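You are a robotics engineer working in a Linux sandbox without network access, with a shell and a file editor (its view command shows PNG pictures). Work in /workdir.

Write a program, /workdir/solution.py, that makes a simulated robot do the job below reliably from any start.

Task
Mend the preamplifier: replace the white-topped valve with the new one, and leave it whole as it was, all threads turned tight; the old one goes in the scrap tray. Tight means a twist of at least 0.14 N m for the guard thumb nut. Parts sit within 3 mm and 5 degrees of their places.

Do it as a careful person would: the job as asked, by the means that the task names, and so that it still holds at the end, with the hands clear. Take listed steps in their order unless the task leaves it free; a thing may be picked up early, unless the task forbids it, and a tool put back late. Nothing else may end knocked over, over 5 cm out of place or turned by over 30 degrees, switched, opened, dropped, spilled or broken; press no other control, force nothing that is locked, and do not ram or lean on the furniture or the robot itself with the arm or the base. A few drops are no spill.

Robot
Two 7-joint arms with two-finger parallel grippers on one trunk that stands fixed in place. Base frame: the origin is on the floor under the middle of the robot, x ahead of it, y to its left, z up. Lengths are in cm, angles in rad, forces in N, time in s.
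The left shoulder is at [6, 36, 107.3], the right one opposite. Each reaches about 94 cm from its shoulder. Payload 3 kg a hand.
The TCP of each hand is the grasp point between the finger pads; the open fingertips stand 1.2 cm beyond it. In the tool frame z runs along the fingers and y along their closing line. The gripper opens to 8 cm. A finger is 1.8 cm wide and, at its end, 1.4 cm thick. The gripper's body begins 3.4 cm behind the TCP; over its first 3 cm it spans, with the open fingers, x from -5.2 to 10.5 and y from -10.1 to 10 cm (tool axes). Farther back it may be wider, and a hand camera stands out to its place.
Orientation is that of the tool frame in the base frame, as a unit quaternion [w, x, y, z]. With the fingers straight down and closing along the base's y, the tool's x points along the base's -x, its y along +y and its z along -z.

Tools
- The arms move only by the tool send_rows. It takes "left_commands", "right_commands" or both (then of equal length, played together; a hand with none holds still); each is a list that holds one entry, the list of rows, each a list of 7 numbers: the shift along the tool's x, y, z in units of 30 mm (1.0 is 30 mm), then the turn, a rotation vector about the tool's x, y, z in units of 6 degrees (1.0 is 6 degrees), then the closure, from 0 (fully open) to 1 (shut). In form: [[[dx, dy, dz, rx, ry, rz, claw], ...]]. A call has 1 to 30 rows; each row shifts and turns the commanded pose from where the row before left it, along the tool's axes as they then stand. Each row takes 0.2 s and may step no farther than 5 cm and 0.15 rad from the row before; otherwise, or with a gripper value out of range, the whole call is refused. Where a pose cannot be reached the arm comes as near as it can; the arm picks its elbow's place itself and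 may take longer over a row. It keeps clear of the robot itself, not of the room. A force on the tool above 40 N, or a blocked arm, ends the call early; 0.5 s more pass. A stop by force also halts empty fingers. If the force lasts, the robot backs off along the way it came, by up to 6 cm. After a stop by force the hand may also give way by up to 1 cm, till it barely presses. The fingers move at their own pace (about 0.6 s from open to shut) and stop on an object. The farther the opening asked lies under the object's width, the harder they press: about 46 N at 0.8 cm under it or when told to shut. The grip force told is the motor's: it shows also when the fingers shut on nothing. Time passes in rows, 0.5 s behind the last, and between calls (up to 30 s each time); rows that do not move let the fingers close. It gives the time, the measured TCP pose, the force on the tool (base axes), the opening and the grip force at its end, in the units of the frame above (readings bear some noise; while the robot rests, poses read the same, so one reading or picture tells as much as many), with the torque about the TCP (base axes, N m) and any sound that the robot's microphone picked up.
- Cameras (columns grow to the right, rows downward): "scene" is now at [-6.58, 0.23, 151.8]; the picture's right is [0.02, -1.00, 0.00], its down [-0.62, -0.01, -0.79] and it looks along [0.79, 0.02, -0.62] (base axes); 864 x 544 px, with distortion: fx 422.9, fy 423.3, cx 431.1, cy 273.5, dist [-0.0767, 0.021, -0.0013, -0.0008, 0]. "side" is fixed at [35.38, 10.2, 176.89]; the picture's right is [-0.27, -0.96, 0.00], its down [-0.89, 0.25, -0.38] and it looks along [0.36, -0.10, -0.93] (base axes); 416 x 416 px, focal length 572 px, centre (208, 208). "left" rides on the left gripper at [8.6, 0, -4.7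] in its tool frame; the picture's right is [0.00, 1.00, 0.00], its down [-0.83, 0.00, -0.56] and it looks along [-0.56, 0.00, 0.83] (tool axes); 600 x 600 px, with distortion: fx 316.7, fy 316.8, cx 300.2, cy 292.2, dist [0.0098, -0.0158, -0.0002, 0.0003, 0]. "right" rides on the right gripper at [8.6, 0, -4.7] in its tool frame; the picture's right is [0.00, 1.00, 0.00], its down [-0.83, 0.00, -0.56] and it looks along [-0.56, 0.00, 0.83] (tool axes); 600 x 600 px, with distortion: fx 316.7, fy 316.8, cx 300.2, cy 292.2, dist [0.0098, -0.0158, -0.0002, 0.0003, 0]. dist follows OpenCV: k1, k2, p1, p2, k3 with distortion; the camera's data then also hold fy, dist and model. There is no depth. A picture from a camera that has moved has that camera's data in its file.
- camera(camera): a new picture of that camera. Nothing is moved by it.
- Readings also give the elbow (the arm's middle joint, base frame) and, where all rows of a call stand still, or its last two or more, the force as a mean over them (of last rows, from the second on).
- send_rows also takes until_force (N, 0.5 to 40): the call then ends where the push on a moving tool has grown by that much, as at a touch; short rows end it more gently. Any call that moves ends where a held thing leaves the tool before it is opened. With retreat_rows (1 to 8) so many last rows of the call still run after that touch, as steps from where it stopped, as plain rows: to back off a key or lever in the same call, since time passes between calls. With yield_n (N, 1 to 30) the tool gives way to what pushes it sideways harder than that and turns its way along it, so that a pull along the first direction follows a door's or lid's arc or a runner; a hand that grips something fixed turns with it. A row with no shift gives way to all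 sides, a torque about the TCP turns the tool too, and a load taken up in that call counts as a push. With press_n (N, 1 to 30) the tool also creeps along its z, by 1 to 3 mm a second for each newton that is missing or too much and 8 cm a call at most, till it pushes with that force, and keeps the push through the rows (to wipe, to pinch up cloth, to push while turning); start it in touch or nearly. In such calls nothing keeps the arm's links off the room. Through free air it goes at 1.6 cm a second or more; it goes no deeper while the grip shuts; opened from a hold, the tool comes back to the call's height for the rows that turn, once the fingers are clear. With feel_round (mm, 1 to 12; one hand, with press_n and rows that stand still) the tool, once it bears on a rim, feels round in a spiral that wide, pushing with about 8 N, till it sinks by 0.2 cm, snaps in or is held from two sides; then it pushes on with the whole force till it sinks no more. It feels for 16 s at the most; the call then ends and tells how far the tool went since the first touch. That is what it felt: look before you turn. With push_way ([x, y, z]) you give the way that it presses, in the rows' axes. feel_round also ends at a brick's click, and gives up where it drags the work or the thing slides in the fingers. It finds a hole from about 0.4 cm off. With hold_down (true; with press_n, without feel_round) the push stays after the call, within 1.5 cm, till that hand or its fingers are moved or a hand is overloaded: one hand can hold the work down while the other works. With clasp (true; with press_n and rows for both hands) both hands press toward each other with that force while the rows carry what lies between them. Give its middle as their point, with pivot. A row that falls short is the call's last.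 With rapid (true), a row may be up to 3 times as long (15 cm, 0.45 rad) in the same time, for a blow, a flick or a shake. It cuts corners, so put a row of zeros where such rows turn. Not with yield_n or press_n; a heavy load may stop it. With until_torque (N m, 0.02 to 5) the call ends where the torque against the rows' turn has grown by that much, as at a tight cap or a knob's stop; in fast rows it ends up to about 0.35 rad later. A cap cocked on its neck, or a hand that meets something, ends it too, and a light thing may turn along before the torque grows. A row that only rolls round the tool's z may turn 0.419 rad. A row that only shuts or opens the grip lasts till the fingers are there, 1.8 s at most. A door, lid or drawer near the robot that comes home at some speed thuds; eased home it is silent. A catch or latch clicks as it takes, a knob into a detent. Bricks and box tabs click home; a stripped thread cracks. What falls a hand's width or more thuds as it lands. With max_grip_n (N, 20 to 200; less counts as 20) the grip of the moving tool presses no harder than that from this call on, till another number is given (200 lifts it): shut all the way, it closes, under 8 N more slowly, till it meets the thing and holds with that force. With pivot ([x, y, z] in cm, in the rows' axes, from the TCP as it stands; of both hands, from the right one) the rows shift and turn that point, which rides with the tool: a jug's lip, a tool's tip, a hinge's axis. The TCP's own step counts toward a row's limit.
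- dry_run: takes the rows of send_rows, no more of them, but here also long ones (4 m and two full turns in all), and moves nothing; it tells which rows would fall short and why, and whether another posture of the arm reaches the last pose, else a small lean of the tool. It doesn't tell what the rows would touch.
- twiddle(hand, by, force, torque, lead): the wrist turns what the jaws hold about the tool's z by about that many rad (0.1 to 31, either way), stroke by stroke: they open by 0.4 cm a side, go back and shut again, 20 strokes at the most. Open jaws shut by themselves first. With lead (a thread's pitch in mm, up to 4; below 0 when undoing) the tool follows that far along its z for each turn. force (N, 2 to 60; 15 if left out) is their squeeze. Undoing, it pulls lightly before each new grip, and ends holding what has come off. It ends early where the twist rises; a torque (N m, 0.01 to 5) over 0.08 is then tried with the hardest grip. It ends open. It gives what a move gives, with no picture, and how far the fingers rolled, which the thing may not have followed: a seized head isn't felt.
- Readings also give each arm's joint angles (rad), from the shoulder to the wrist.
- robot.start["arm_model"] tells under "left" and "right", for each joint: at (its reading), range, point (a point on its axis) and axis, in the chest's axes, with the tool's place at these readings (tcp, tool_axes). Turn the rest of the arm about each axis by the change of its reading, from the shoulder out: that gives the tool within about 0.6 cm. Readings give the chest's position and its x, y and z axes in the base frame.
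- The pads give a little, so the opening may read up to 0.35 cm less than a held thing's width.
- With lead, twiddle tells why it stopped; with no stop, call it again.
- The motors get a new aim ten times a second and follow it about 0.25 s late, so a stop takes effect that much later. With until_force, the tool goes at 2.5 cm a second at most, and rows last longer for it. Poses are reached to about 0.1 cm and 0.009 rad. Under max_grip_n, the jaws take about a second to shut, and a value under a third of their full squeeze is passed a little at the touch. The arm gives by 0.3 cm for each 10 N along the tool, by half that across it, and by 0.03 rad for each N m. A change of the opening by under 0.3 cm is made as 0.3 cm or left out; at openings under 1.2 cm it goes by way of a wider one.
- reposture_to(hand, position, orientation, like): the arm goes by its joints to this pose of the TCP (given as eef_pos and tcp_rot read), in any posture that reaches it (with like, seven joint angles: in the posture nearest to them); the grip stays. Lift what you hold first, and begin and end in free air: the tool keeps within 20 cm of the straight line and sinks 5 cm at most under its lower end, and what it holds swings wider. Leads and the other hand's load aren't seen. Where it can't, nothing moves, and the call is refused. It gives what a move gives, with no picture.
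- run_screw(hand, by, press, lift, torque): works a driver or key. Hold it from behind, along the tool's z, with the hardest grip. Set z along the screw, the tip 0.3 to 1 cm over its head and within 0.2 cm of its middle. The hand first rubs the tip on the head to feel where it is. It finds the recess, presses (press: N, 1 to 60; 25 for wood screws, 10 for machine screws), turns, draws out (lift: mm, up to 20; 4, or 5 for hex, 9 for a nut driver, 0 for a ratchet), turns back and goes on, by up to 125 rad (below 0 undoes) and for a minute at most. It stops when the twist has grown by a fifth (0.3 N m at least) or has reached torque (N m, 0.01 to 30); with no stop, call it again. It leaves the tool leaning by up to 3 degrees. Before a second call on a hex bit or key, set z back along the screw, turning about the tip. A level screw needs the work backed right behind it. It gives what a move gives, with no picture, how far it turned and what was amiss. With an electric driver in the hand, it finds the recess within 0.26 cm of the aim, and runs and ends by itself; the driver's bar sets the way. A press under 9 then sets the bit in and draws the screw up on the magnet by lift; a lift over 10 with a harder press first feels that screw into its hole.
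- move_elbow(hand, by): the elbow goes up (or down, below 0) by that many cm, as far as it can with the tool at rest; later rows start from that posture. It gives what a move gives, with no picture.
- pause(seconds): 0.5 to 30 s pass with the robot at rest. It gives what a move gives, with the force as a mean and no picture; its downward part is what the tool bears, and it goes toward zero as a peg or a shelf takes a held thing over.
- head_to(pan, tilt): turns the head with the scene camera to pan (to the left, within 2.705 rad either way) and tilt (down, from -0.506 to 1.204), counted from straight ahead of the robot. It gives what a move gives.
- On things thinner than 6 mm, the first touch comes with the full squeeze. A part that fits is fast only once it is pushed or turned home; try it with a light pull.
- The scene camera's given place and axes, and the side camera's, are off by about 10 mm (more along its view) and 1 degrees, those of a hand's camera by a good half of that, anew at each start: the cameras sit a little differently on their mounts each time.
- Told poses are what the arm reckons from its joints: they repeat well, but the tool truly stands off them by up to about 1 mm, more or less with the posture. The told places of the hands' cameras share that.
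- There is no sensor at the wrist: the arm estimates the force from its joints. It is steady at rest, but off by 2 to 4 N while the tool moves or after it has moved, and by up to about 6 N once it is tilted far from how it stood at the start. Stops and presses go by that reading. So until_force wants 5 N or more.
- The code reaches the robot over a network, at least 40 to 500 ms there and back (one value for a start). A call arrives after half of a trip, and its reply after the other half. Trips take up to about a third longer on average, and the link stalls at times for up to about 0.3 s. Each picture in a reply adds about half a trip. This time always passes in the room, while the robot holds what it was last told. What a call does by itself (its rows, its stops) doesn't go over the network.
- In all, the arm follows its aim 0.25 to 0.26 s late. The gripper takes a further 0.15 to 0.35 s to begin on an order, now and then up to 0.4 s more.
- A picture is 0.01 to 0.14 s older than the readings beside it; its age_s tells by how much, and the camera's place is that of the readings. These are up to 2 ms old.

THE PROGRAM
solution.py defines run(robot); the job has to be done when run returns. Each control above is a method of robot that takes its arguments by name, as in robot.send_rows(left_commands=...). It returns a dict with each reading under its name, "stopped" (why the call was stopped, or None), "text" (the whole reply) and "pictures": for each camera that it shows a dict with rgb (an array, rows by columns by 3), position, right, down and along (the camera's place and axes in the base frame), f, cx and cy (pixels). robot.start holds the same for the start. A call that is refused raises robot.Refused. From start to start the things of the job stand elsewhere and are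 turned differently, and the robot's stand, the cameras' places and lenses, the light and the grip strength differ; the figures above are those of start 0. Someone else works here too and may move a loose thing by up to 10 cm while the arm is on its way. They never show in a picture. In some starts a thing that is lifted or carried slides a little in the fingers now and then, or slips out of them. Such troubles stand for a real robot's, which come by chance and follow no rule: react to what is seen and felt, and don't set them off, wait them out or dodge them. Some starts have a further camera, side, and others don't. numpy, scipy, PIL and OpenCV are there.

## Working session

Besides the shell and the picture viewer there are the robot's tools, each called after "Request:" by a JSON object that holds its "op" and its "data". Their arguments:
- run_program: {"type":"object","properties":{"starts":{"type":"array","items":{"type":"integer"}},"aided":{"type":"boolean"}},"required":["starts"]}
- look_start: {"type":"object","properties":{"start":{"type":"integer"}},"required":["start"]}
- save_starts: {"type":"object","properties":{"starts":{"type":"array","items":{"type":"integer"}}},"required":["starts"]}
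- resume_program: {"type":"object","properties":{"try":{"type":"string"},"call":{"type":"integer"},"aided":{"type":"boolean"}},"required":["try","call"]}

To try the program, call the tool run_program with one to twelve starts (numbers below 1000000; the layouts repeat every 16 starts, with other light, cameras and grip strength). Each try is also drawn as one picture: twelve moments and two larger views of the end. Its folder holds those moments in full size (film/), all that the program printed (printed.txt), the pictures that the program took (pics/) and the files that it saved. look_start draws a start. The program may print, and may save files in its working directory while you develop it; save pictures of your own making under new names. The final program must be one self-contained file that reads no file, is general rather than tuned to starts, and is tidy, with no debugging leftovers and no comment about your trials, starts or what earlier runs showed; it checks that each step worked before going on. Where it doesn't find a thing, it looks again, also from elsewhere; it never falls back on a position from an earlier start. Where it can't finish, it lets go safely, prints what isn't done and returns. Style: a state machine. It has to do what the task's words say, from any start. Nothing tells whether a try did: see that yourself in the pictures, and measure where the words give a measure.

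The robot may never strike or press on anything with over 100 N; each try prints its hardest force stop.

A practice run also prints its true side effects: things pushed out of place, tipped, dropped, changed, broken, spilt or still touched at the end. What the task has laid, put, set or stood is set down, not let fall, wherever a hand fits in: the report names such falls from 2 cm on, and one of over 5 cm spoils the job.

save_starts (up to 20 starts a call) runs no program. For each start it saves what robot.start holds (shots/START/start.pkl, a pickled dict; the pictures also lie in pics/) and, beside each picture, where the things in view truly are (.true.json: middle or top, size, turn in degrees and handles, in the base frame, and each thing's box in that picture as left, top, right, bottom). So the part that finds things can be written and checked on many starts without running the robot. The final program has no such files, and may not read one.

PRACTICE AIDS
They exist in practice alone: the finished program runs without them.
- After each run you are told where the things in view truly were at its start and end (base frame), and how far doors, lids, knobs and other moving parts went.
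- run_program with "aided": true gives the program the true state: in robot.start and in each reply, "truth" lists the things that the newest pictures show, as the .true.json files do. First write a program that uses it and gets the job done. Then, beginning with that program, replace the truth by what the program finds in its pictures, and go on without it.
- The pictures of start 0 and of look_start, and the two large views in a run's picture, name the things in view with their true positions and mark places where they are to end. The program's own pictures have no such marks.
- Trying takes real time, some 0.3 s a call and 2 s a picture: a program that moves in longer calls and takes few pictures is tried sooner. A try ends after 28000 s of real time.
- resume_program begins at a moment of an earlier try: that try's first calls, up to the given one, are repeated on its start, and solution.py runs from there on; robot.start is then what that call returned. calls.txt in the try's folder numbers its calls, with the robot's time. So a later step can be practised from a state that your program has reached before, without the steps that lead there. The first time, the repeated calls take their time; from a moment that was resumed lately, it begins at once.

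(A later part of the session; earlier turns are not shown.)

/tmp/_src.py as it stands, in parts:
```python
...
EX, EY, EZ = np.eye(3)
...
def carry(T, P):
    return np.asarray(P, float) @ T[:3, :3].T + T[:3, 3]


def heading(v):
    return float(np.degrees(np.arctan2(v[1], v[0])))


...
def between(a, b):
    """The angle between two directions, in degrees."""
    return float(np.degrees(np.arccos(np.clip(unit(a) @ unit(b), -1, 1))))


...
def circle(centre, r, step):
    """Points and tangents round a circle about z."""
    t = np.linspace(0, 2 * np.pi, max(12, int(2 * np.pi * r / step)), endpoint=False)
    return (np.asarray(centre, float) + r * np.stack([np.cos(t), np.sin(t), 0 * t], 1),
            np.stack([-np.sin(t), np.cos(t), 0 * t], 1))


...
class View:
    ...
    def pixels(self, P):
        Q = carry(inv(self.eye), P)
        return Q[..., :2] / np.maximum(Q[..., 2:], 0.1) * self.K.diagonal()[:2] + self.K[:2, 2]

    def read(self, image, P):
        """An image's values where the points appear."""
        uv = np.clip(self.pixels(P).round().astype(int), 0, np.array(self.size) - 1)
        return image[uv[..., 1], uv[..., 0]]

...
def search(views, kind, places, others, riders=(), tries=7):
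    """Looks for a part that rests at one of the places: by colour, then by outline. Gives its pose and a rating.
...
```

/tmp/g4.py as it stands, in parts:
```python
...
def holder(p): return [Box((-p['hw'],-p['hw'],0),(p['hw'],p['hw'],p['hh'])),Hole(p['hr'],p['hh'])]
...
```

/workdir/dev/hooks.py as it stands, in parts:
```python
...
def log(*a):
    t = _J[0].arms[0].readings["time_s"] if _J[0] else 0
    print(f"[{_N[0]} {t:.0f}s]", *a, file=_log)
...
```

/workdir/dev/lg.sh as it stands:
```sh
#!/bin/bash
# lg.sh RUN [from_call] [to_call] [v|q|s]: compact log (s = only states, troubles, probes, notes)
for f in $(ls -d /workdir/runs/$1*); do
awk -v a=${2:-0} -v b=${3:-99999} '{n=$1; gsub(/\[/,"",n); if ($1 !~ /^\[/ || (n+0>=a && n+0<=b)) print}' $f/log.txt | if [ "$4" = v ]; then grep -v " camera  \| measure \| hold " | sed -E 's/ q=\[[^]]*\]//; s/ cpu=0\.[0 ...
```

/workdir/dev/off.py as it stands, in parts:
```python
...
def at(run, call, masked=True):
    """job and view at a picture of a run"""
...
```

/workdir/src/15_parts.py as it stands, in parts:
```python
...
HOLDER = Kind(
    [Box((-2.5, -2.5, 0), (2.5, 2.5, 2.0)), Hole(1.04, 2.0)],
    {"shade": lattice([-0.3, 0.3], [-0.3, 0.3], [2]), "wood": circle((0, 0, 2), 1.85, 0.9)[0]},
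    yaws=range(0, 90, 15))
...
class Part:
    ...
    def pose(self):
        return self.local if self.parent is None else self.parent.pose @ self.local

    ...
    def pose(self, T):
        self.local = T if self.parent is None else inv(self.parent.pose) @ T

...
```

Request:
{"op": "run_program", "data": {"starts": [32,33,34,35,36,37,38,39,40,41,42,43], "aided": true}}

```text
start 32: the program ran to its end; ended at 1493 s after 484 calls; force stops 0; side effects: none; picture: runs/028_start32/film.png
truly, at the start (base frame, cm): guard plate middle [76.1, 5.0, 93.9], turned -90.0 degrees; valve middle [73.6, 22.3, 81.5], turned 145.0 degrees; valve shield middle [76.1, 5.0, 88.8], turned -90.0 degrees; guard thumb nut middle [76.1, 10.6, 95.1], turned -90.0 degrees; guard thumb nut middle [76.1, -0.6, 95.1], turned -90.0 degrees; white-topped valve middle [76.1, 5.0, 88.7], turned -90.0 degrees; scrap tray top [77.2, -16.3, 80.4], turned -98.0 degrees; scrap tray middle [77.2, -16.3, 81.2], turned -98.0 degrees
truly, at the end (base frame, cm): guard plate middle [75.9, 5.0, 93.9], turned -90.0 degrees; valve middle [75.9, 5.0, 88.7], turned -89.0 degrees; valve shield middle [75.9, 5.0, 88.8], turned -94.0 degrees; guard thumb nut middle [75.9, 10.6, 95.1], turned -58.0 degrees; guard thumb nut middle [75.9, -0.6, 95.1], turned 57.0 degrees; white-topped valve middle [75.6, -16.1, 81.9], turned 180.0 degrees; scrap tray top [76.3, -16.3, 80.4], turned -98.0 degrees
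truly, parts that move: top sideboard drawer slides from 0 (shut) to 308 (open) mm: 0 at the start, 0 to 0 on the way, 0 at the end; left sideboard door turns from 0 (shut) to 108 (open) degrees: 0 at the start, 0 to 0 on the way, 0 at the end
Trying to put the shield back: the shield does not go into its place
The preamplifier is mended.

start 33: the program ran to its end; ended at 366 s after 148 calls; force stops 0; side effects: none; picture: runs/028_start33/film.png
truly, at the start (base frame, cm): guard plate middle [66.1, 20.0, 93.9], turned -90.0 degrees; valve middle [69.1, 39.4, 81.5], turned 94.0 degrees; valve shield middle [66.1, 20.0, 88.8], turned -90.0 degrees; guard thumb nut middle [66.1, 25.6, 95.1], turned -90.0 degrees; guard thumb nut middle [66.1, 14.4, 95.1], turned -90.0 degrees; white-topped valve middle [66.1, 20.0, 88.7], turned -90.0 degrees; scrap tray top [69.1, -13.7, 80.4], turned -62.0 degrees; pencil middle [87.3, -8.4, 88.9], turned -29.0 degrees; scrap tray middle [69.1, -13.7, 81.2], turned -62.0 degrees; pen middle [87.6, -11.5, 87.5], turned 29.0 degrees; pen middle [89.9, -12.8, 87.5], turned 91.0 degrees; marker pen middle [90.3, -8.3, 87.1], turned 17.0 degrees; pencil middle [92.8, -11.6, 88.9], turned 150.0 degrees; pen middle [92.5, -8.6, 87.5], turned -152.0 degrees; valve preamplifier middle [67.3, 20.0, 87.7], turned -90.0 degrees; pen pot middle [90.0, -10.0, 84.9], turned -90.0 degrees
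truly, at the end (base frame, cm): guard plate middle [66.1, 20.0, 93.9], turned -90.0 degrees; valve middle [66.5, 39.0, 84.1], turned 146.0 degrees; valve shield middle [66.1, 20.0, 88.8], turned -90.0 degrees; guard thumb nut middle [66.1, 25.6, 95.1], turned -90.0 degrees; guard thumb nut middle [66.1, 14.4, 95.1], turned -90.0 degrees; white-topped valve middle [66.1, 20.0, 88.7], turned -90.0 degrees; scrap tray top [69.1, -13.7, 80.4], turned -62.0 degrees; valve holder middle [69.3, 33.8, 81.0], turned -123.0 degrees; valve preamplifier middle [67.3, 20.0, 87.7], turned -90.0 degrees
truly, parts that move: top sideboard drawer slides from 0 (shut) to 308 (open) mm: 0 at the start, 0 to 0 on the way, 0 at the end; left sideboard door turns from 0 (shut) to 108 (open) degrees: 0 at the start, 0 to 0 on the way, 0 at the end
Trying to find the parts: the left arm has no free way
Trying to stand the new valve in the holder: not where it was: the holder
Trying to stand the new valve in the holder: not where it was: the holder
Trying to stand the new valve in the holder: not where it was: the holder
Trying to stand the new valve in the holder: not where it was: the holder
Trying to stand the new valve in the holder: not where it was: the holder
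Trying to stand the new valve in the holder: not where it was: the holder
Trying to stand the new valve in the holder: not where it was: the holder
Trying to stand the new valve in the holder: not where it was: the holder
Trying to stand the new valve in the holder: not where it was: the holder
Trying to stand the new valve in the holder: not where it was: the holder
Trying to stand the new valve in the holder: not where it was: the holder
Trying to stand the new valve in the holder: not where it was: the holder
Not done: stand the new valve in the holder; undo the thumb nuts; take off the guard plate; take off the shield; put the old valve in the scrap tray; fit the new valve; put the shield back; put the guard plate back; tighten the thumb nuts; check the work

start 34: the program ran to its end; ended at 1288 s after 302 calls; force stops 0; side effects: none; picture: runs/028_start34/film.png
truly, at the start (base frame, cm): guard plate middle [76.1, 5.0, 93.9], turned -90.0 degrees; valve middle [81.5, 25.0, 81.5], turned -130.0 degrees; valve shield middle [76.1, 5.0, 88.8], turned -90.0 degrees; guard thumb nut middle [76.1, 10.6, 95.1], turned -90.0 degrees; guard thumb nut middle [76.1, -0.6, 95.1], turned -90.0 degrees; white-topped valve middle [76.1, 5.0, 88.7], turned -90.0 degrees; scrap tray top [77.5, -22.2, 80.4], turned -76.0 degrees; valve holder middle [74.7, 23.6, 81.0], turned -117.0 degrees; valve preamplifier middle [77.3, 5.0, 87.7], turned -90.0 degrees; scrap tray middle [77.5, -22.2, 81.2], turned -76.0 degrees; fern middle [93.0, 43.0, 91.9], turned -90.0 degrees
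truly, at the end (base frame, cm): guard plate middle [76.0, 5.1, 93.9], turned -90.0 degrees; valve middle [76.0, 5.0, 88.7], turned -90.0 degrees; valve shield middle [76.0, 5.0, 88.8], turned -89.0 degrees; guard thumb nut middle [76.0, 10.6, 95.1], turned -55.0 degrees; guard thumb nut middle [76.0, -0.6, 95.1], turned 148.0 degrees; white-topped valve middle [77.4, -22.0, 81.9], turned -160.0 degrees; scrap tray top [77.3, -22.3, 80.4], turned -77.0 degrees
truly, parts that move: top sideboard drawer slides from 0 (shut) to 308 (open) mm: 0 at the start, 0 to 0 on the way, 0 at the end; left sideboard door turns from 0 (shut) to 108 (open) degrees: 0 at the start, 0 to 0 on the way, 0 at the end
The preamplifier is mended.

start 35: the program ran to its end; ended at 1210 s after 271 calls; force stops 0; side effects: none; picture: runs/028_start35/film.png
truly, at the start (base frame, cm): guard plate middle [76.1, 15.0, 93.9], turned -90.0 degrees; valve middle [74.5, 40.7, 81.5], turned -75.0 degrees; valve shield middle [76.1, 15.0, 88.8], turned -90.0 degrees; guard thumb nut middle [76.1, 20.6, 95.1], turned -90.0 degrees; guard thumb nut middle [76.1, 9.4, 95.1], turned -90.0 degrees; white-topped valve middle [76.1, 15.0, 88.7], turned -90.0 degrees; scrap tray top [80.2, -20.0, 80.4], turned -61.0 degrees; scrap tray middle [80.2, -20.0, 81.2], turned -61.0 degrees; valve preamplifier middle [77.3, 15.0, 87.7], turned -90.0 degrees; pencil middle [97.3, -13.4, 88.9], turned -29.0 degrees
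truly, at the end (base frame, cm): guard plate middle [75.8, 15.1, 93.9], turned -90.0 degrees; valve middle [75.9, 15.0, 88.7], turned -90.0 degrees; valve shield middle [75.9, 15.0, 88.8], turned -90.0 degrees; guard thumb nut middle [75.9, 20.6, 95.1], turned 148.0 degrees; guard thumb nut middle [75.9, 9.4, 95.1], turned 60.0 degrees; white-topped valve middle [79.2, -20.5, 81.9], turned -155.0 degrees; scrap tray top [79.8, -20.3, 80.4], turned -63.0 degrees
truly, parts that move: top sideboard drawer slides from 0 (shut) to 308 (open) mm: 0 at the start, 0 to 0 on the way, 0 at the end; left sideboard door turns from 0 (shut) to 108 (open) degrees: 0 at the start, 0 to 0 on the way, 0 at the end
The preamplifier is mended.

start 36: the program ran to its end; ended at 1246 s after 287 calls; force stops 0; side effects: none; picture: runs/028_start36/film.png
truly, at the start (base frame, cm): guard plate middle [76.1, 5.0, 93.9], turned -90.0 degrees; valve middle [78.5, 25.6, 81.5], turned -97.0 degrees; valve shield middle [76.1, 5.0, 88.8], turned -90.0 degrees; guard thumb nut middle [76.1, 10.6, 95.1], turned -90.0 degrees; guard thumb nut middle [76.1, -0.6, 95.1], turned -90.0 degrees; white-topped valve middle [76.1, 5.0, 88.7], turned -90.0 degrees; scrap tray top [78.3, -14.8, 80.4], turned -58.0 degrees; valve holder middle [78.2, 18.3, 81.0], turned -82.0 degrees; valve preamplifier middle [77.3, 5.0, 87.7], turned -90.0 degrees; scrap tray middle [78.3, -14.8, 81.2], turned -58.0 degrees
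truly, at the end (base frame, cm): guard plate middle [76.1, 5.0, 93.9], turned -90.0 degrees; valve middle [76.0, 4.9, 88.7], turned -90.0 degrees; valve shield middle [76.0, 4.9, 88.8], turned -90.0 degrees; guard thumb nut middle [76.1, 10.5, 95.1], turned -54.0 degrees; guard thumb nut middle [76.0, -0.7, 95.1], turned 55.0 degrees; white-topped valve middle [77.9, -15.1, 81.9], turned -147.0 degrees; scrap tray top [79.0, -14.5, 80.4], turned -56.0 degrees
truly, parts that move: top sideboard drawer slides from 0 (shut) to 308 (open) mm: 0 at the start, 0 to 0 on the way, 0 at the end; left sideboard door turns from 0 (shut) to 108 (open) degrees: 0 at the start, 0 to 0 on the way, 0 at the end
Trying to put the old valve in the scrap tray: not where it was: the scrap tray
The preamplifier is mended.

start 37: the program ran to its end; ended at 355 s after 158 calls; force stops 0; side effects: none; picture: runs/028_start37/film.png
truly, at the start (base frame, cm): guard plate middle [71.1, 10.0, 93.9], turned -90.0 degrees; valve middle [71.8, 34.0, 81.5], turned 119.0 degrees; valve shield middle [71.1, 10.0, 88.8], turned -90.0 degrees; guard thumb nut middle [71.1, 15.6, 95.1], turned -90.0 degrees; guard thumb nut middle [71.1, 4.4, 95.1], turned -90.0 degrees; white-topped valve middle [71.1, 10.0, 88.7], turned -90.0 degrees; scrap tray top [71.9, -22.6, 80.4], turned -113.0 degrees; valve holder middle [72.1, 23.8, 81.0], turned -92.0 degrees; valve preamplifier middle [72.3, 10.0, 87.7], turned -90.0 degrees; fern middle [88.0, 48.0, 91.9], turned -90.0 degrees; scrap tray middle [71.9, -22.6, 81.2], turned -113.0 degrees; preamplifier leaflet middle [90.9, 8.4, 93.3], turned -93.0 degrees
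truly, at the end (base frame, cm): guard plate middle [71.1, 10.0, 93.9], turned -90.0 degrees; valve middle [72.0, 23.7, 84.7], turned 91.0 degrees; valve shield middle [71.1, 10.0, 88.8], turned -90.0 degrees; guard thumb nut middle [71.1, 15.6, 95.1], turned -90.0 degrees; guard thumb nut middle [71.1, 4.4, 95.1], turned -90.0 degrees; white-topped valve middle [71.1, 10.0, 88.7], turned -90.0 degrees; scrap tray top [71.9, -22.6, 80.4], turned -113.0 degrees
truly, parts that move: top sideboard drawer slides from 0 (shut) to 308 (open) mm: 0 at the start, 0 to 0 on the way, 0 at the end; left sideboard door turns from 0 (shut) to 108 (open) degrees: 0 at the start, 0 to 0 on the way, 0 at the end
Trying to stand the new valve in the holder: not where it was: the holder
Trying to stand the new valve in the holder: not where it was: the holder
Trying to stand the new valve in the holder: not where it was: the holder
Trying to stand the new valve in the holder: not where it was: the holder
Trying to stand the new valve in the holder: not where it was: the holder
Trying to stand the new valve in the holder: not where it was: the holder
Trying to stand the new valve in the holder: not where it was: the holder
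Trying to stand the new valve in the holder: not where it was: the holder
Trying to stand the new valve in the holder: not where it was: the holder
Trying to stand the new valve in the holder: not where it was: the holder
Trying to stand the new valve in the holder: not where it was: the holder
Not done: stand the new valve in the holder; undo the thumb nuts; take off the guard plate; take off the shield; put the old valve in the scrap tray; fit the new valve; put the shield back; put the guard plate back; tighten the thumb nuts; check the work

start 38: the program ran to its end; ended at 365 s after 111 calls; force stops 1, the hardest at 40 N; side effects: none; picture: runs/028_start38/film.png
truly, at the start (base frame, cm): guard plate middle [71.1, 10.0, 93.9], turned -90.0 degrees; valve middle [71.9, 20.4, 81.5], turned 56.0 degrees; valve shield middle [71.1, 10.0, 88.8], turned -90.0 degrees; guard thumb nut middle [71.1, 15.6, 95.1], turned -90.0 degrees; guard thumb nut middle [71.1, 4.4, 95.1], turned -90.0 degrees; white-topped valve middle [71.1, 10.0, 88.7], turned -90.0 degrees; scrap tray top [83.6, -18.6, 80.4], turned -100.0 degrees; pencil middle [92.3, -18.4, 88.9], turned -29.0 degrees; valve holder middle [73.1, 26.3, 81.0], turned -122.0 degrees; pen middle [92.6, -21.5, 87.5], turned 29.0 degrees; scrap tray middle [83.6, -18.6, 81.2], turned -100.0 degrees; pen middle [94.9, -22.8, 87.5], turned 91.0 degrees; marker pen middle [95.3, -18.3, 87.1], turned 17.0 degrees; pencil middle [97.8, -21.6, 88.9], turned 150.0 degrees; valve preamplifier middle [72.3, 10.0, 87.7], turned -90.0 degrees; pen middle [97.5, -18.6, 87.5], turned -152.0 degrees
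truly, at the end (base frame, cm): guard plate middle [71.1, 10.0, 93.9], turned -90.0 degrees; valve middle [74.1, 19.6, 81.5], turned 86.0 degrees; valve shield middle [71.1, 10.0, 88.8], turned -90.0 degrees; guard thumb nut middle [71.1, 15.6, 95.1], turned -90.0 degrees; guard thumb nut middle [71.1, 4.4, 95.1], turned -90.0 degrees; white-topped valve middle [71.1, 10.0, 88.7], turned -90.0 degrees; scrap tray top [83.6, -18.6, 80.4], turned -100.0 degrees
truly, parts that move: top sideboard drawer slides from 0 (shut) to 308 (open) mm: 0 at the start, 0 to 0 on the way, 0 at the end; left sideboard door turns from 0 (shut) to 108 (open) degrees: 0 at the start, 0 to 0 on the way, 0 at the end
Trying to stand the new valve in the holder: not to be found: the new valve
Trying to stand the new valve in the holder: the new valve can't be reached
Trying to stand the new valve in the holder: the new valve can't be reached
Trying to stand the new valve in the holder: the new valve can't be reached
Trying to stand the new valve in the holder: the new valve can't be reached
Trying to stand the new valve in the holder: the new valve can't be reached
Trying to stand the new valve in the holder: the new valve can't be reached
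Trying to stand the new valve in the holder: the new valve can't be reached
Trying to stand the new valve in the holder: the new valve can't be reached
Trying to stand the new valve in the holder: the new valve can't be reached
Not done: stand the new valve in the holder; undo the thumb nuts; take off the guard plate; take off the shield; put the old valve in the scrap tray; fit the new valve; put the shield back; put the guard plate back; tighten the thumb nuts; check the work

start 39: the program ran to its end; ended at 1137 s after 402 calls; force stops 0; side effects: amp scrap is still touched; picture: runs/028_start39/film.png
truly, at the start (base frame, cm): guard plate middle [66.1, 10.0, 93.9], turned -90.0 degrees; valve middle [65.5, -6.8, 81.5], turned -91.0 degrees; valve shield middle [66.1, 10.0, 88.8], turned -90.0 degrees; guard thumb nut middle [66.1, 15.6, 95.1], turned -90.0 degrees; guard thumb nut middle [66.1, 4.4, 95.1], turned -90.0 degrees; white-topped valve middle [66.1, 10.0, 88.7], turned -90.0 degrees; scrap tray top [74.4, -22.3, 80.4], turned -106.0 degrees; valve holder middle [63.6, 23.4, 81.0], turned -77.0 degrees; scrap tray middle [74.4, -22.3, 81.2], turned -106.0 degrees; valve preamplifier middle [67.3, 10.0, 87.7], turned -90.0 degrees; preamplifier leaflet middle [85.7, 7.8, 93.3], turned -88.0 degrees; pencil middle [87.3, -18.4, 88.9], turned -29.0 degrees
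truly, at the end (base frame, cm): guard plate middle [68.5, 41.0, 80.5], turned 0.0 degrees; valve middle [63.9, 23.4, 84.7], turned 79.0 degrees; valve shield middle [64.4, -5.0, 84.3], turned -90.0 degrees; guard thumb nut middle [68.4, 32.9, 80.7], turned -88.0 degrees; guard thumb nut middle [64.5, -10.9, 80.7], turned 101.0 degrees; white-topped valve middle [47.6, -36.6, 116.6], turned 91.0 degrees; scrap tray top [49.5, -36.0, 115.2], turned 180.0 degrees; scrap tray middle [49.5, -36.0, 116.0], turned 180.0 degrees; valve holder middle [63.8, 23.4, 81.0], turned -78.0 degrees
truly, parts that move: top sideboard drawer slides from 0 (shut) to 308 (open) mm: 0 at the start, 0 to 0 on the way, 0 at the end; left sideboard door turns from 0 (shut) to 108 (open) degrees: 0 at the start, 0 to 0 on the way, 0 at the end
Trying to put the old valve in the scrap tray: not where it was: the scrap tray
Trying to put the old valve in the scrap tray: not where it was: the scrap tray
Trying to put the old valve in the scrap tray: not where it was: the scrap tray
Trying to put the old valve in the scrap tray: not where it was: the scrap tray
Trying to put the old valve in the scrap tray: not where it was: the scrap tray
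Trying to put the old valve in the scrap tray: not where it was: the scrap tray
Trying to put the old valve in the scrap tray: not where it was: the scrap tray
Trying to put the old valve in the scrap tray: not where it was: the scrap tray
Trying to put the old valve in the scrap tray: not where it was: the scrap tray
Trying to put the old valve in the scrap tray: not where it was: the scrap tray
Trying to put the old valve in the scrap tray: not where it was: the scrap tray
Not done: put the old valve in the scrap tray; fit the new valve; put the shield back; put the guard plate back; tighten the thumb nuts; check the work

start 40: the program ran to its end; ended at 1166 s after 389 calls; force stops 0; side effects: amp shield on the floor; picture: runs/028_start40/film.png
truly, at the start (base frame, cm): guard plate middle [76.1, 15.0, 93.9], turned -90.0 degrees; valve middle [77.5, 40.3, 81.5], turned 158.0 degrees; valve shield middle [76.1, 15.0, 88.8], turned -90.0 degrees; guard thumb nut middle [76.1, 20.6, 95.1], turned -90.0 degrees; guard thumb nut middle [76.1, 9.4, 95.1], turned -90.0 degrees; white-topped valve middle [76.1, 15.0, 88.7], turned -90.0 degrees; scrap tray top [78.3, -19.1, 80.4], turned -95.0 degrees; scrap tray middle [78.3, -19.1, 81.2], turned -95.0 degrees
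truly, at the end (base frame, cm): guard plate middle [76.3, 59.1, 80.5], turned 0.0 degrees; valve middle [76.1, 15.0, 88.7], turned -90.0 degrees; valve shield middle [41.1, 48.6, 2.0], turned -146.0 degrees; guard thumb nut middle [76.3, 41.0, 80.7], turned 122.0 degrees; guard thumb nut middle [74.3, 47.0, 80.7], turned 36.0 degrees; white-topped valve middle [78.9, -19.0, 81.9], turned 179.0 degrees; scrap tray top [78.3, -19.1, 80.4], turned -95.0 degrees
truly, parts that move: top sideboard drawer slides from 0 (shut) to 308 (open) mm: 0 at the start, 0 to 0 on the way, 0 at the end; left sideboard door turns from 0 (shut) to 108 (open) degrees: 0 at the start, 0 to 0 on the way, 0 at the end
Trying to undo the thumb nuts: the right nut does not come down to its place
Trying to take off the shield: the left hand met something on its way
Trying to take off the shield: the left hand met something on its way
Trying to take off the shield: the left hand met something on its way
Trying to take off the shield: the left arm was stopped: stopped in row 10 (left hand): the held thing left the tool; the commanded pose is now the measured one
Trying to take off the shield: not to be found: the shield
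Trying to take off the shield: not to be found: the shield
Trying to take off the shield: not to be found: the shield
Trying to take off the shield: not to be found: the shield
Trying to put the shield back: no grip suits the shield
Trying to put the shield back: no grip suits the shield
Trying to put the shield back: no grip suits the shield
Trying to put the shield back: no grip suits the shield
Trying to put the shield back: no grip suits the shield
Trying to put the shield back: no grip suits the shield
Trying to put the shield back: no grip suits the shield
Trying to put the shield back: no grip suits the shield
Trying to put the shield back: no grip suits the shield
Trying to put the shield back: no grip suits the shield
Trying to put the shield back: no grip suits the shield
Trying to put the shield back: no grip suits the shield
Not done: put the shield back; put the guard plate back; tighten the thumb nuts; check the work

start 41: the program ran to its end; ended at 294 s after 109 calls; force stops 0; side effects: none; picture: runs/028_start41/film.png
truly, at the start (base frame, cm): guard plate middle [71.1, 0.0, 93.9], turned -90.0 degrees; valve middle [72.3, 26.4, 81.5], turned 35.0 degrees; valve shield middle [71.1, 0.0, 88.8], turned -90.0 degrees; guard thumb nut middle [71.1, 5.6, 95.1], turned -90.0 degrees; guard thumb nut middle [71.1, -5.6, 95.1], turned -90.0 degrees; white-topped valve middle [71.1, 0.0, 88.7], turned -90.0 degrees; scrap tray top [72.6, -24.3, 80.4], turned -127.0 degrees; valve holder middle [73.6, 13.6, 81.0], turned -111.0 degrees; valve preamplifier middle [72.3, 0.0, 87.7], turned -90.0 degrees
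truly, at the end (base frame, cm): guard plate middle [71.1, 0.0, 93.9], turned -90.0 degrees; valve middle [70.0, 20.9, 81.5], turned 10.0 degrees; valve shield middle [71.1, 0.0, 88.8], turned -90.0 degrees; guard thumb nut middle [71.1, 5.6, 95.1], turned -90.0 degrees; guard thumb nut middle [71.1, -5.6, 95.1], turned -90.0 degrees; white-topped valve middle [71.1, 0.0, 88.7], turned -90.0 degrees; scrap tray top [72.6, -24.3, 80.4], turned -127.0 degrees; valve holder middle [73.6, 13.5, 81.0], turned -111.0 degrees; valve preamplifier middle [72.3, 0.0, 87.7], turned -90.0 degrees; fern middle [88.0, 38.0, 91.9], turned -90.0 degrees; preamplifier leaflet middle [93.2, 0.0, 93.3], turned -90.0 degrees; scrap tray middle [72.6, -24.3, 81.2], turned -127.0 degrees
truly, parts that move: top sideboard drawer slides from 0 (shut) to 308 (open) mm: 0 at the start, 0 to 0 on the way, 0 at the end; left sideboard door turns from 0 (shut) to 108 (open) degrees: 0 at the start, 0 to 0 on the way, 0 at the end
Trying to stand the new valve in the holder: not where it was: the holder
Trying to stand the new valve in the holder: not where it was: the holder
Trying to stand the new valve in the holder: not where it was: the holder
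Trying to stand the new valve in the holder: not where it was: the holder
Trying to stand the new valve in the holder: the left arm was stopped: stopped in row 18 (left hand): the arm was blocked; the commanded pose is now the measured one
Trying to stand the new valve in the holder: not where it was: the holder
Trying to stand the new valve in the holder: the left arm has no free way
Trying to stand the new valve in the holder: the left arm has no free way
Trying to stand the new valve in the holder: the left arm has no free way
Trying to stand the new valve in the holder: the left arm has no free way
Trying to stand the new valve in the holder: the left arm has no free way
Not done: stand the new valve in the holder; undo the thumb nuts; take off the guard plate; take off the shield; put the old valve in the scrap tray; fit the new valve; put the shield back; put the guard plate back; tighten the thumb nuts; check the work

start 42: the program ran to its end; ended at 260 s after 114 calls; force stops 0; side effects: none; picture: runs/028_start42/film.png
truly, at the start (base frame, cm): guard plate middle [71.1, 10.0, 93.9], turned -90.0 degrees; valve middle [67.6, 26.2, 81.5], turned -55.0 degrees; valve shield middle [71.1, 10.0, 88.8], turned -90.0 degrees; guard thumb nut middle [71.1, 15.6, 95.1], turned -90.0 degrees; guard thumb nut middle [71.1, 4.4, 95.1], turned -90.0 degrees; white-topped valve middle [71.1, 10.0, 88.7], turned -90.0 degrees; scrap tray top [79.2, -18.2, 80.4], turned -88.0 degrees; scrap tray middle [79.2, -18.2, 81.2], turned -88.0 degrees; pencil middle [92.3, -18.4, 88.9], turned -29.0 degrees; valve holder middle [72.7, 25.1, 81.0], turned -57.0 degrees; pen middle [92.6, -21.5, 87.5], turned 29.0 degrees; valve preamplifier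 middle [72.3, 10.0, 87.7], turned -90.0 degrees
truly, at the end (base frame, cm): guard plate middle [71.1, 10.0, 93.9], turned -90.0 degrees; valve middle [71.5, 43.1, 81.5], turned 154.0 degrees; valve shield middle [71.1, 10.0, 88.8], turned -90.0 degrees; guard thumb nut middle [71.1, 15.6, 95.1], turned -90.0 degrees; guard thumb nut middle [71.1, 4.4, 95.1], turned -90.0 degrees; white-topped valve middle [71.1, 10.0, 88.7], turned -90.0 degrees; scrap tray top [79.2, -18.2, 80.4], turned -88.0 degrees; valve holder middle [72.8, 24.6, 81.0], turned -61.0 degrees; fern middle [88.0, 48.0, 91.9], turned -90.0 degrees; valve preamplifier middle [72.3, 10.0, 87.7], turned -90.0 degrees; preamplifier leaflet middle [92.4, 11.8, 93.3], turned -92.0 degrees; left sideboard door middle [64.9, 37.9, 42.5], turned to 0.0 degrees (shut 0.0, open 108.0)
truly, parts that move: top sideboard drawer slides from 0 (shut) to 308 (open) mm: 0 at the start, 0 to 0 on the way, 0 at the end; left sideboard door turns from 0 (shut) to 108 (open) degrees: 0 at the start, 0 to 0 on the way, 0 at the end
Trying to stand the new valve in the holder: the left hand met something on its way
Trying to stand the new valve in the holder: the left hand met something on its way
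Trying to stand the new valve in the holder: the left hand met something on its way
Trying to stand the new valve in the holder: the left hand met something on its way
Trying to stand the new valve in the holder: the left arm was stopped: stopped in row 11 (left hand): the held thing left the tool; the commanded pose is now the measured one
Trying to stand the new valve in the holder: the left arm has no free way
Trying to stand the new valve in the holder: the left arm has no free way
Trying to stand the new valve in the holder: the left arm has no free way
Trying to stand the new valve in the holder: the left arm has no free way
Trying to stand the new valve in the holder: the left arm has no free way
Trying to stand the new valve in the holder: the left arm has no free way
Not done: stand the new valve in the holder; undo the thumb nuts; take off the guard plate; take off the shield; put the old valve in the scrap tray; fit the new valve; put the shield back; put the guard plate back; tighten the thumb nuts; check the work

start 43: the program ran to its end; ended at 1253 s after 286 calls; force stops 0; side effects: none; picture: runs/028_start43/film.png
truly, at the start (base frame, cm): guard plate middle [61.1, 15.0, 93.9], turned -90.0 degrees; valve middle [57.0, 34.7, 81.5], turned -49.0 degrees; valve shield middle [61.1, 15.0, 88.8], turned -90.0 degrees; guard thumb nut middle [61.1, 20.6, 95.1], turned -90.0 degrees; guard thumb nut middle [61.1, 9.4, 95.1], turned -90.0 degrees; white-topped valve middle [61.1, 15.0, 88.7], turned -90.0 degrees; scrap tray top [64.0, -20.1, 80.4], turned -67.0 degrees; pencil middle [82.3, -13.4, 88.9], turned -29.0 degrees; scrap tray middle [64.0, -20.1, 81.2], turned -67.0 degrees; valve holder middle [65.8, 31.7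, 81.0], turned -103.0 degrees; pen middle [82.6, -16.5, 87.5], turned 29.0 degrees; valve preamplifier middle [62.3, 15.0, 87.7], turned -90.0 degrees; pen middle [84.9, -17.8, 87.5], turned 91.0 degrees; marker pen middle [85.3, -13.3, 87.1], turned 17.0 degrees; pencil middle [87.8, -16.5, 88.9], turned 150.0 degrees; pen middle [87.5, -13.6, 87.5], turned -152.0 degrees
truly, at the end (base frame, cm): guard plate middle [60.9, 15.1, 93.9], turned -90.0 degrees; valve middle [60.9, 15.0, 88.7], turned -91.0 degrees; valve shield middle [60.9, 15.0, 88.8], turned -91.0 degrees; guard thumb nut middle [61.0, 20.6, 95.1], turned -75.0 degrees; guard thumb nut middle [60.9, 9.4, 95.1], turned 88.0 degrees; white-topped valve middle [63.0, -20.5, 81.9], turned -161.0 degrees; scrap tray top [63.5, -20.4, 80.4], turned -68.0 degrees; valve holder middle [65.8, 31.7, 81.0], turned -103.0 degrees; scrap tray middle [63.5, -20.4, 81.2], turned -68.0 degrees; valve preamplifier middle [62.1, 15.0, 87.7], turned -90.0 degrees
truly, parts that move: top sideboard drawer slides from 0 (shut) to 308 (open) mm: 0 at the start, 0 to 0 on the way, 0 at the end; left sideboard door turns from 0 (shut) to 108 (open) degrees: 0 at the start, 0 to 0 on the way, 0 at the end
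The preamplifier is mended.
```

```bash
cd /workdir && W=200 dev/lg.sh 028_start33 0 90 | grep -v " hold " | head -70
```

```text
[0 0s] STATE SURVEY
[5 7s] seek preamplifier True [65.51 20.21 79.25] 
[8 13s] TROUBLE SURVEY: the left arm has no free way
[8 13s] STATE SURVEY
[12 17s] seek preamplifier True [65.52 20.2 79.25] 
[26 41s] calibrated n=9 amp [66.08 19.89 79.99] -0.01 fix [ 0.06 0.88 -0.02] [-0.05 -0.56 0.03] ERR [-0.02 -0.11 -0.03] yaw -0.0/-90.0 tilt 0.0/0
[41 68s] calibrated n=7 amp [65.98 19.94 79.83] -0.06 fix [-0.38 0.15 0.44] [-0.06 -0.61 0.4 ] ERR [-0.12 -0.06 -0.19] yaw -0.1/-90.0 tilt 0.0/0
[41 68s] calibrated n=7 amp [65.97 19.92 79.91] -0.06 fix [-0.36 0.18 0.34] [-0.11 -0.68 0.39] ERR [-0.13 -0.08 -0.11] yaw -0.1/-90.0 tilt 0.0/0
[41 68s] calibrated n=9 amp [66.08 19.89 79.91] -0.01 fix [0.06 0.84 0.04] [-0.02 -0.56 0.02] ERR [-0.02 -0.11 -0.11] yaw -0.0/-90.0 tilt 0.0/0
[41 68s] measure preamplifier sup=0.70 d=[-0. 0. 0.] 
[41 68s] seek scrap tray True [ 69.19 -13.84 79.91] ERR [ 0.09 -0.14 -0.09] yaw 117.3/-62.0 tilt 0.0/0
[41 68s] seek holder True [69.32 33.75 79.91] ERR [ 0.02 -0.05 -0.09] yaw 57.3/-123.0 tilt 0.0/0
[41 68s] seek new valve True [73.21 39.25 81.63] ERR [ 0.02 -0.1 -0.04] yaw -0.8/94.0 tilt 92.4/93
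[41 68s] STATE STAND_VALVE
[41 68s] choose new valve ('left', array([-0.2, 0. , 6.7]), array([1., 0., 0.]))
[46 88s] measure new valve sup=0.62 d=[-0.01 -0.05 0. ] ERR [ 0.01 -0.09 -0.04] yaw -1.5/94.0 tilt 92.4/93
[49 92s] measure new valve sup=0.62 d=[ 0.03 -0.07 0. ] ERR [ 0.04 -0.1 -0.04] yaw -2.4/94.0 tilt 92.4/93
[55 105s] measure preamplifier sup=0.77 d=[ 0.04 -0.14 -0. ] 
[55 105s] measure holder sup=0.00 d=[0. 0. 0.] ERR [ 0.02 -0.05 -0.09] yaw 57.3/-123.0 tilt 0.0/0
[55 105s] NOT CONFIRMED holder
[55 105s] seek holder False
[55 105s] TROUBLE STAND_VALVE: not where it was: the holder
[60 117s] measure preamplifier sup=0.66 d=[-0.13 0.2 0. ] 
[60 117s] measure scrap tray sup=0.71 d=[ 0.13 -0.1 -0. ] ERR [ 0.22 -0.25 -0.09] yaw 117.6/-62.0 tilt 0.0/0
[60 117s] seek holder True [69.31 33.7 79.91] 
[60 117s] STATE STAND_VALVE
[63 128s] measure preamplifier sup=0.77 d=[ 0.14 -0.21 0. ] 
[63 128s] measure holder sup=0.00 d=[0. 0. 0.] ERR [ 0.01 -0.1 -0.09] yaw 57.5/-123.0 tilt 0.0/0
[63 128s] NOT CONFIRMED holder
[63 128s] seek holder False
[63 128s] TROUBLE STAND_VALVE: not where it was: the holder
[68 140s] measure preamplifier sup=0.70 d=[-0.12 0.18 0. ] 
[68 140s] measure scrap tray sup=0.72 d=[-0.11 0.13 0. ] ERR [ 0.11 -0.12 -0.09] yaw 117.6/-62.0 tilt 0.0/0
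[68 140s] seek holder True [69.29 33.72 79.91] 
[68 140s] STATE STAND_VALVE
[71 150s] measure preamplifier sup=0.77 d=[ 0.12 -0.21 0. ] 
[71 150s] measure holder sup=0.00 d=[0. 0. 0.] ERR [-0.01 -0.08 -0.09] yaw 57.5/-123.0 tilt 0.0/0
[71 150s] NOT CONFIRMED holder
[71 150s] seek holder False
[71 150s] TROUBLE STAND_VALVE: not where it was: the holder
[76 162s] measure preamplifier sup=0.67 d=[-0.07 0.2 -0. ] 
[76 162s] measure scrap tray sup=0.68 d=[-0.02 -0. -0. ] ERR [ 0.1 -0.12 -0.09] yaw 117.5/-62.0 tilt 0.0/0
[76 162s] seek holder True [69.35 33.72 79.91] 
[76 162s] STATE STAND_VALVE
[79 172s] measure preamplifier sup=0.74 d=[ 0.08 -0.18 -0. ] 
[79 172s] measure holder sup=0.00 d=[0. 0. 0.] ERR [ 0.05 -0.08 -0.09] yaw 57.3/-123.0 tilt 0.0/0
[79 172s] NOT CONFIRMED holder
[79 172s] seek holder False
[79 172s] TROUBLE STAND_VALVE: not where it was: the holder
[84 185s] measure preamplifier sup=0.63 d=[-0.14 0.24 0. ] 
[84 185s] measure scrap tray sup=0.73 d=[0.04 0. 0. ] ERR [ 0.14 -0.12 -0.09] yaw 117.5/-62.0 tilt 0.0/0
[84 185s] seek holder True [69.33 33.72 79.91] 
[84 185s] STATE STAND_VALVE
[87 195s] measure preamplifier sup=0.76 d=[ 0.13 -0.24 0. ] 
[87 195s] measure holder sup=0.00 d=[0. 0. 0.] ERR [ 0.03 -0.08 -0.09] yaw 57.5/-123.0 tilt 0.0/0
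[87 195s] NOT CONFIRMED holder
[87 195s] seek holder False
[87 195s] TROUBLE STAND_VALVE: not where it was: the holder
```

```bash
cd /workdir && W=200 dev/lg.sh 028_start37 30 100 | head -60
```

```text
[40 59s] calibrated n=7 amp [71.1 9.96 79.98] 0.09 fix [ 0.57 0.3 -0.93] [ 0.25 -0.41 -0.26] ERR [ 0. -0.04 -0.04] yaw 0.1/-90.0 tilt 0.0/0
[40 59s] calibrated n=7 amp [71.1 9.96 80. ] 0.10 fix [ 0.57 0.31 -0.95] [ 0.26 -0.41 -0.27] ERR [ 0. -0.04 -0.02] yaw 0.1/-90.0 tilt 0.0/0
[40 59s] calibrated n=9 amp [70.98 9.9 80. ] -0.10 fix [ 0.55 -0.33 0.17] [-0.06 0.02 -0.33] ERR [-0.12 -0.1 -0.02] yaw -0.1/-90.0 tilt 0.0/0
[40 59s] measure preamplifier sup=0.64 d=[-0. 0.01 -0. ] 
[40 59s] seek scrap tray True [ 72.03 -22.75 80. ] ERR [ 0.13 -0.15 -0. ] yaw 66.7/-113.0 tilt 0.0/0
[40 59s] seek holder True [72. 23.71 80. ] ERR [-0.1 -0.09 -0. ] yaw -2.6/-92.0 tilt 0.0/0
[40 59s] seek new valve True [68.94 31.04 81.72] ERR [ 0. -0.03 0.05] yaw -134.2/119.0 tilt 92.4/93
[40 59s] STATE STAND_VALVE
[40 59s] choose new valve None
[40 59s] choose new valve None
[40 59s] choose new valve ('left', array([-0.31, -0. , 1.68]), array([0.97, 0.01, 0.24]))
[43 74s] measure new valve sup=0.51 d=[ 0.06 -0.05 -0. ] ERR [ 0.02 -0.05 0.05] yaw -133.6/119.0 tilt 92.4/93
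[45 77s] measure new valve sup=0.46 d=[0.02 0.08 0. ] ERR [0.07 0.01 0.05] yaw -134.0/119.0 tilt 92.4/93
[49 82s] hold new valve sup=0.22 move=[-0.22 -0. 0.1 ] -0.1 belief ERR [ 0.01 -0.19 0. ] yaw -131.7/114.0 tilt 92.4/93 fit ERR [-0.21 -0.19 0.1 ] yaw -131.8/114.0 tilt 92.5/93
[51 89s] hold new valve sup=0.29 move=[-0.14 0. 0.05] -1.3 belief ERR [ 0.02 -0.1 -0.02] yaw 178.3/71.0 tilt 92.1/93 fit ERR [-0.14 -0.1 0.08] yaw 179.9/71.0 tilt 93.4/93
[51 89s] measure holder sup=0.75 d=[ 0.1 -0. 0. ] ERR [-0. -0.09 -0. ] yaw -2.2/-92.0 tilt 0.0/0
[53 94s] let go new valve [67.23 33.84 81.7 ] [67.23 33.84 81.72]
[55 97s] STATE STAND_VALVE
[55 97s] choose new valve ('left', array([-0.2, 0. , 6.7]), array([1., 0., 0.]))
[58 100s] measure holder sup=0.77 d=[-0.04 0. 0. ] ERR [-0.04 -0.09 -0. ] yaw -2.3/-92.0 tilt 0.0/0
[58 100s] measure new valve sup=0.66 d=[-0.07 0.07 0. ] ERR [-0.05 -0.08 0.05] yaw -179.8/73.0 tilt 92.4/93
[61 104s] measure new valve sup=0.69 d=[ 0.03 -0.01 -0. ] ERR [-0.02 -0.07 0.05] yaw -179.6/73.0 tilt 92.4/93
[65 110s] hold new valve sup=0.82 move=[ 0.02 0. -0.03] -1.3 belief ERR [0.05 0.01 0.01] yaw 177.2/77.0 tilt 92.4/93 fit ERR [ 0.06 0.01 -0.08] yaw 178.2/77.0 tilt 93.7/93
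[70 133s] hold new valve sup=0.69 move=[ 0.01 0. -0.15] -1.6 belief ERR [0.07 0.05 0.01] yaw -47.2/121.0 tilt 0.3/1 fit ERR [ 0.07 0.05 -0.21] yaw -47.2/121.0 tilt 1.9/1
[70 133s] measure preamplifier sup=0.67 d=[-0.03 0.39 0. ] 
[70 133s] measure holder sup=0.00 d=[0. 0. 0.] ERR [-0.04 -0.09 -0. ] yaw -2.3/-92.0 tilt 0.0/0
[70 133s] NOT CONFIRMED holder
[70 133s] seek holder False
[70 133s] TROUBLE STAND_VALVE: not where it was: the holder
[72 140s] hold new valve sup=0.54 move=[ 0.01 0. -0.14] -1.2 belief ERR [-0. 0.11 -0.01] yaw -1.9/-131.0 tilt 99.9/100 fit ERR [ 0. 0.11 -0.2 ] yaw -1.7/-131.0 tilt 101.1/100
[75 145s] measure preamplifier sup=0.66 d=[ 0.11 -0.35 0. ] 
[75 145s] measure scrap tray sup=0.63 d=[-0.01 -0.05 0. ] ERR [ 0.13 -0.2 -0. ] yaw 66.7/-113.0 tilt 0.0/0
[75 145s] seek holder True [72.11 23.74 80. ] 
[75 145s] STATE STAND_VALVE
[78 154s] hold new valve sup=0.64 move=[ 0.02 0. -0.13] -1.4 belief ERR [ 0.07 0.07 -0.03] yaw -78.1/90.0 tilt 0.5/1 fit ERR [ 0.08 0.07 -0.23] yaw -78.1/90.0 tilt 1.9/1
[78 154s] measure preamplifier sup=0.62 d=[-0.02 0.23 0. ] 
[78 154s] measure holder sup=0.00 d=[0. 0. 0.] ERR [ 0.01 -0.06 -0. ] yaw -2.5/-92.0 tilt 0.0/0
[78 154s] NOT CONFIRMED holder
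[78 154s] seek holder False
[78 154s] TROUBLE STAND_VALVE: not where it was: the holder
[80 160s] hold new valve sup=0.54 move=[ 0.06 0. -0.07] -1.1 belief ERR [0.08 0.07 0. ] yaw -4.3/-132.0 tilt 100.0/100 fit ERR [ 0.14 0.07 -0.11] yaw -3.8/-132.0 tilt 101.1/100
[83 165s] measure preamplifier sup=0.67 d=[ 0.04 -0.23 0. ] 
[83 165s] measure scrap tray sup=0.65 d=[ 0.01 -0. 0. ] ERR [ 0.14 -0.2 -0. ] yaw 66.8/-113.0 tilt 0.0/0
[83 165s] seek holder True [72.1 23.77 80. ] 
[83 165s] STATE STAND_VALVE
[86 174s] hold new valve sup=0.62 move=[-0.03 0. -0.14] -0.8 belief ERR [ 0.14 0.06 -0.07] yaw -76.8/92.0 tilt 0.3/1 fit ERR [ 0.11 0.06 -0.25] yaw -76.8/92.0 tilt 0.7/1
[86 174s] measure preamplifier sup=0.57 d=[-0.06 0.28 0. ] 
[86 174s] measure holder sup=0.00 d=[0. 0. 0.] ERR [ 0. -0.03 -0. ] yaw -1.8/-92.0 tilt 0.0/0
[86 174s] NOT CONFIRMED holder
[86 174s] seek holder False
[86 174s] TROUBLE STAND_VALVE: not where it was: the holder
[88 179s] hold new valve sup=0.56 move=[ 0.04 0. -0.09] -1.2 belief ERR [ 0.08 0.06 -0.05] yaw -3.4/-131.0 tilt 99.6/100 fit ERR [ 0.11 0.06 -0.19] yaw -3.0/-131.0 tilt 100.8/100
[91 185s] measure preamplifier sup=0.66 d=[ 0.04 -0.29 0. ] 
[91 185s] measure scrap tray sup=0.66 d=[-0.02 -0. 0. ] ERR [ 0.12 -0.2 -0. ] yaw 66.9/-113.0 tilt 0.0/0
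[91 185s] seek holder True [72.07 23.75 80. ] 
[91 185s] STATE STAND_VALVE
[94 194s] hold new valve sup=0.60 move=[-0. 0. -0.13] -1.3 belief ERR [0.08 0.03 0.01] yaw -76.9/91.0 tilt 0.2/1 fit ERR [ 0.07 0.03 -0.18] yaw -76.8/91.0 tilt 1.5/1
[94 194s] measure preamplifier sup=0.62 d=[-0.02 0.28 -0. ] 
[94 194s] measure holder sup=0.00 d=[0. 0. 0.] ERR [-0.03 -0.05 -0. ] yaw -2.0/-92.0 tilt 0.0/0
[94 194s] NOT CONFIRMED holder
```

```bash
cd /workdir && export OMP_NUM_THREADS=1 && cat dev/ds.py | head -60; cat > /tmp/t.py <<'E'
exec(open("/workdir/dev/off.py").read())
ims=[]
for run,c in (("028_start33",55),("028_start37",70),("028_start41",None),("028_start35",None)):
    if c is None:
        import subprocess,re
        L=open(glob.glob(f"/workdir/runs/{run}*/log.txt")[0]).read().split("\n")
        c=[int(l[1:].split()[0]) for l in L if "hold new valve" in l and re.search(r"tilt [01]\.\d/",l)][0]
    j,arm,v=at(run,c); print(run,c,arm.pose[:3,3], heading(-arm.pose[:3,0]), between(arm.pose[:3,2],-EZ), j.grips[j.new].pose[:3,3], j.grips[j.new].pose[:3,2])
    im=v.rgb.astype(np.uint8).copy()
    for u in v.pixels(carry(j.holder.pose,HOLDER.skin)): cv2.circle(im,tuple(u.astype(int)),1,(0,255,0),-1)
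    ims.append(im)
cv2.imwrite("/tmp/a.png",np.vstack([np.hstack(ims[:2]),np.hstack(ims[2:])])[...,::-1])
E
python /tmp/t.py
```

```text
# dataset access (dev only)
import glob,json,os
from PIL import Image
np.set_printoptions(suppress=True,precision=2,linewidth=170)
def edges_near(v,uv,n,w): return nearest_edges(slopes(v,uv,n,w)) if len(uv) else (np.zeros(0),np.zeros(0))
def compare(v,bodies,others,w):
    P,uv,n,g=outline(v,bodies,others); return (P,g,*edges_near(v,uv,n,w))
def pic(path):
    path=path.replace('.png','').replace('.json','')
    d=json.load(open(path+'.json')); d['rgb']=np.array(Image.open(path+'.png').convert('RGB')); return d
class Cam:
    def __init__(s): s.fix=np.eye(4)
def survey(n):
    d=glob.glob(f'/workdir/runs/01[678]_start{n}')[0]; D=json.load(open(d+'/data.json'))
    fs=sorted(f for f in glob.glob(d+'/pics/*.png') if '/000_' not in f); cams={'left':Camera(),'right':Camera()}; out={}
    for f,(tag,h,T,gap) in zip(fs,D['log']):
        out.setdefault(tag+(h[0] if tag=='cal' else ''),[]).append(View(pic(f),cams[h],np.array(T),gap))
    return out,D['seen'],cams
def save(ims,cols,f='/tmp/a.png'):
    h=max(i.shape[0] for i in ims); w=max(i.shape[1] for i in ims); W=np.zeros((h*((len(ims)+cols-1)//cols),w*cols,3),np.uint8)
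    for k,i in enumerate(ims): W[k//cols*h:k//cols*h+i.shape[0],k%cols*w:k%cols*w+i.shape[1]]=i if i.ndim==3 else i[...,None]
    Image.fromarray(W).save(f)
def draw(v,bodies,others=(),s=1,crop=None,w=2.5,gain=1.3):
    P,g,off,st=compare(v,bodies,others,w); im=cv2.resize(np.clip(v.rgb*gain,0,255).astype(np.uint8),None,fx=s,fy=s,interpolation=cv2.INTER_CUBIC)
    for p,o,k in zip(v.pixels(P),off,st): cv2.circle(im,tuple(np.round((p+.5)*s-.5).astype(int).tolist()),1,(0,255,0) if abs(o)<1 and k>6 else (255,0,0),-1)
    if crop is not None and np.ndim(crop)==0:
        c=np.clip(v.pixels(P).mean(0),crop/2,600-crop/2).astype(int) if len(P) else np.array([300,300]); crop=(*(c-crop//2),*(c+crop//2))
    return im if crop is None else im[int(crop[1]*s):int(crop[3]*s),int(crop[0]*s):int(crop[2]*s)]
def dimfit(cases,par,free,widths=(3,2,2),damp=5):
    """cases: [(view, par->bodies, others)]; numeric fit of shape parameters"""
    for w in widths:
        Js=[];rs=[];ws=[]
        for v,f,others in cases:
            def pts(p):
                out=[]
                for sh,T in f(p):
                    loc=carry(inv(T),v.eye[:3,3])
                    for s in sh:
                        for P,D in s.outline(loc,.3): out.append((carry(T,P),D@T[:3,:3].T))
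                return out
            A=pts(par); P=np.vstack([a[0] for a in A]); D=np.vstack([a[1] for a in A]); ok=v.shows(P,[*f(par),*others],6)
            if ok.sum()<3: continue
            uv=v.pixels(P[ok]); n=unit(v.pixels(P[ok]+.01*D[ok])-uv)[:,::-1]*(1,-1); off,st=edges_near(v,uv,n,w); J=[]
            for k in free:
                B=pts({**par,k:par[k]+1e-5}); P2=np.vstack([b[0] if a[0].shape==b[0].shape else a[0] for a,b in zip(A,B)])
                J.append(((v.pixels(P2[ok])-uv)*n).sum(1)/1e-5)
            Js.append(np.array(J).T); rs.append(off); ws.append(np.clip((st-4)/10,0,1))
        J=np.vstack(Js);r=np.concatenate(rs);w0=np.concatenate(ws);x=np.zeros(len(free))
        for it in range(8):
            W=w0/(1+((r-J@x)*(1 if it else .4)/max(.45,w/5))**2)**2
            x=np.linalg.solve(J.T@(J*W[:,None])+np.eye(len(free))*damp,J.T@(W*r))
        for k,d in zip(free,x): par[k]+=d
    return np.median(np.abs(r-J@x)[w0>.5])
028_start33 55 [66.44 39.17 90.56] 58.68184110425337 89.95787685686275 [-0.2  0.   6.7] [1. 0. 0.]
028_start37 70 [67.84 28.3  90.65] 142.3714964766927 89.34109719008592 [-0.2  0.   6.7] [1. 0. 0.]
028_start41 64 [69.71 18.23 90.55] 5.721656501416253 90.26282717577199 [-0.2  0.   6.7] [1. 0. 0.]
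028_start35 46 [83.82 28.79 89.95] 126.66409199621714 78.16810347410188 [-0.2   0.    5.94] [ 0.98  0.   -0.21]
```

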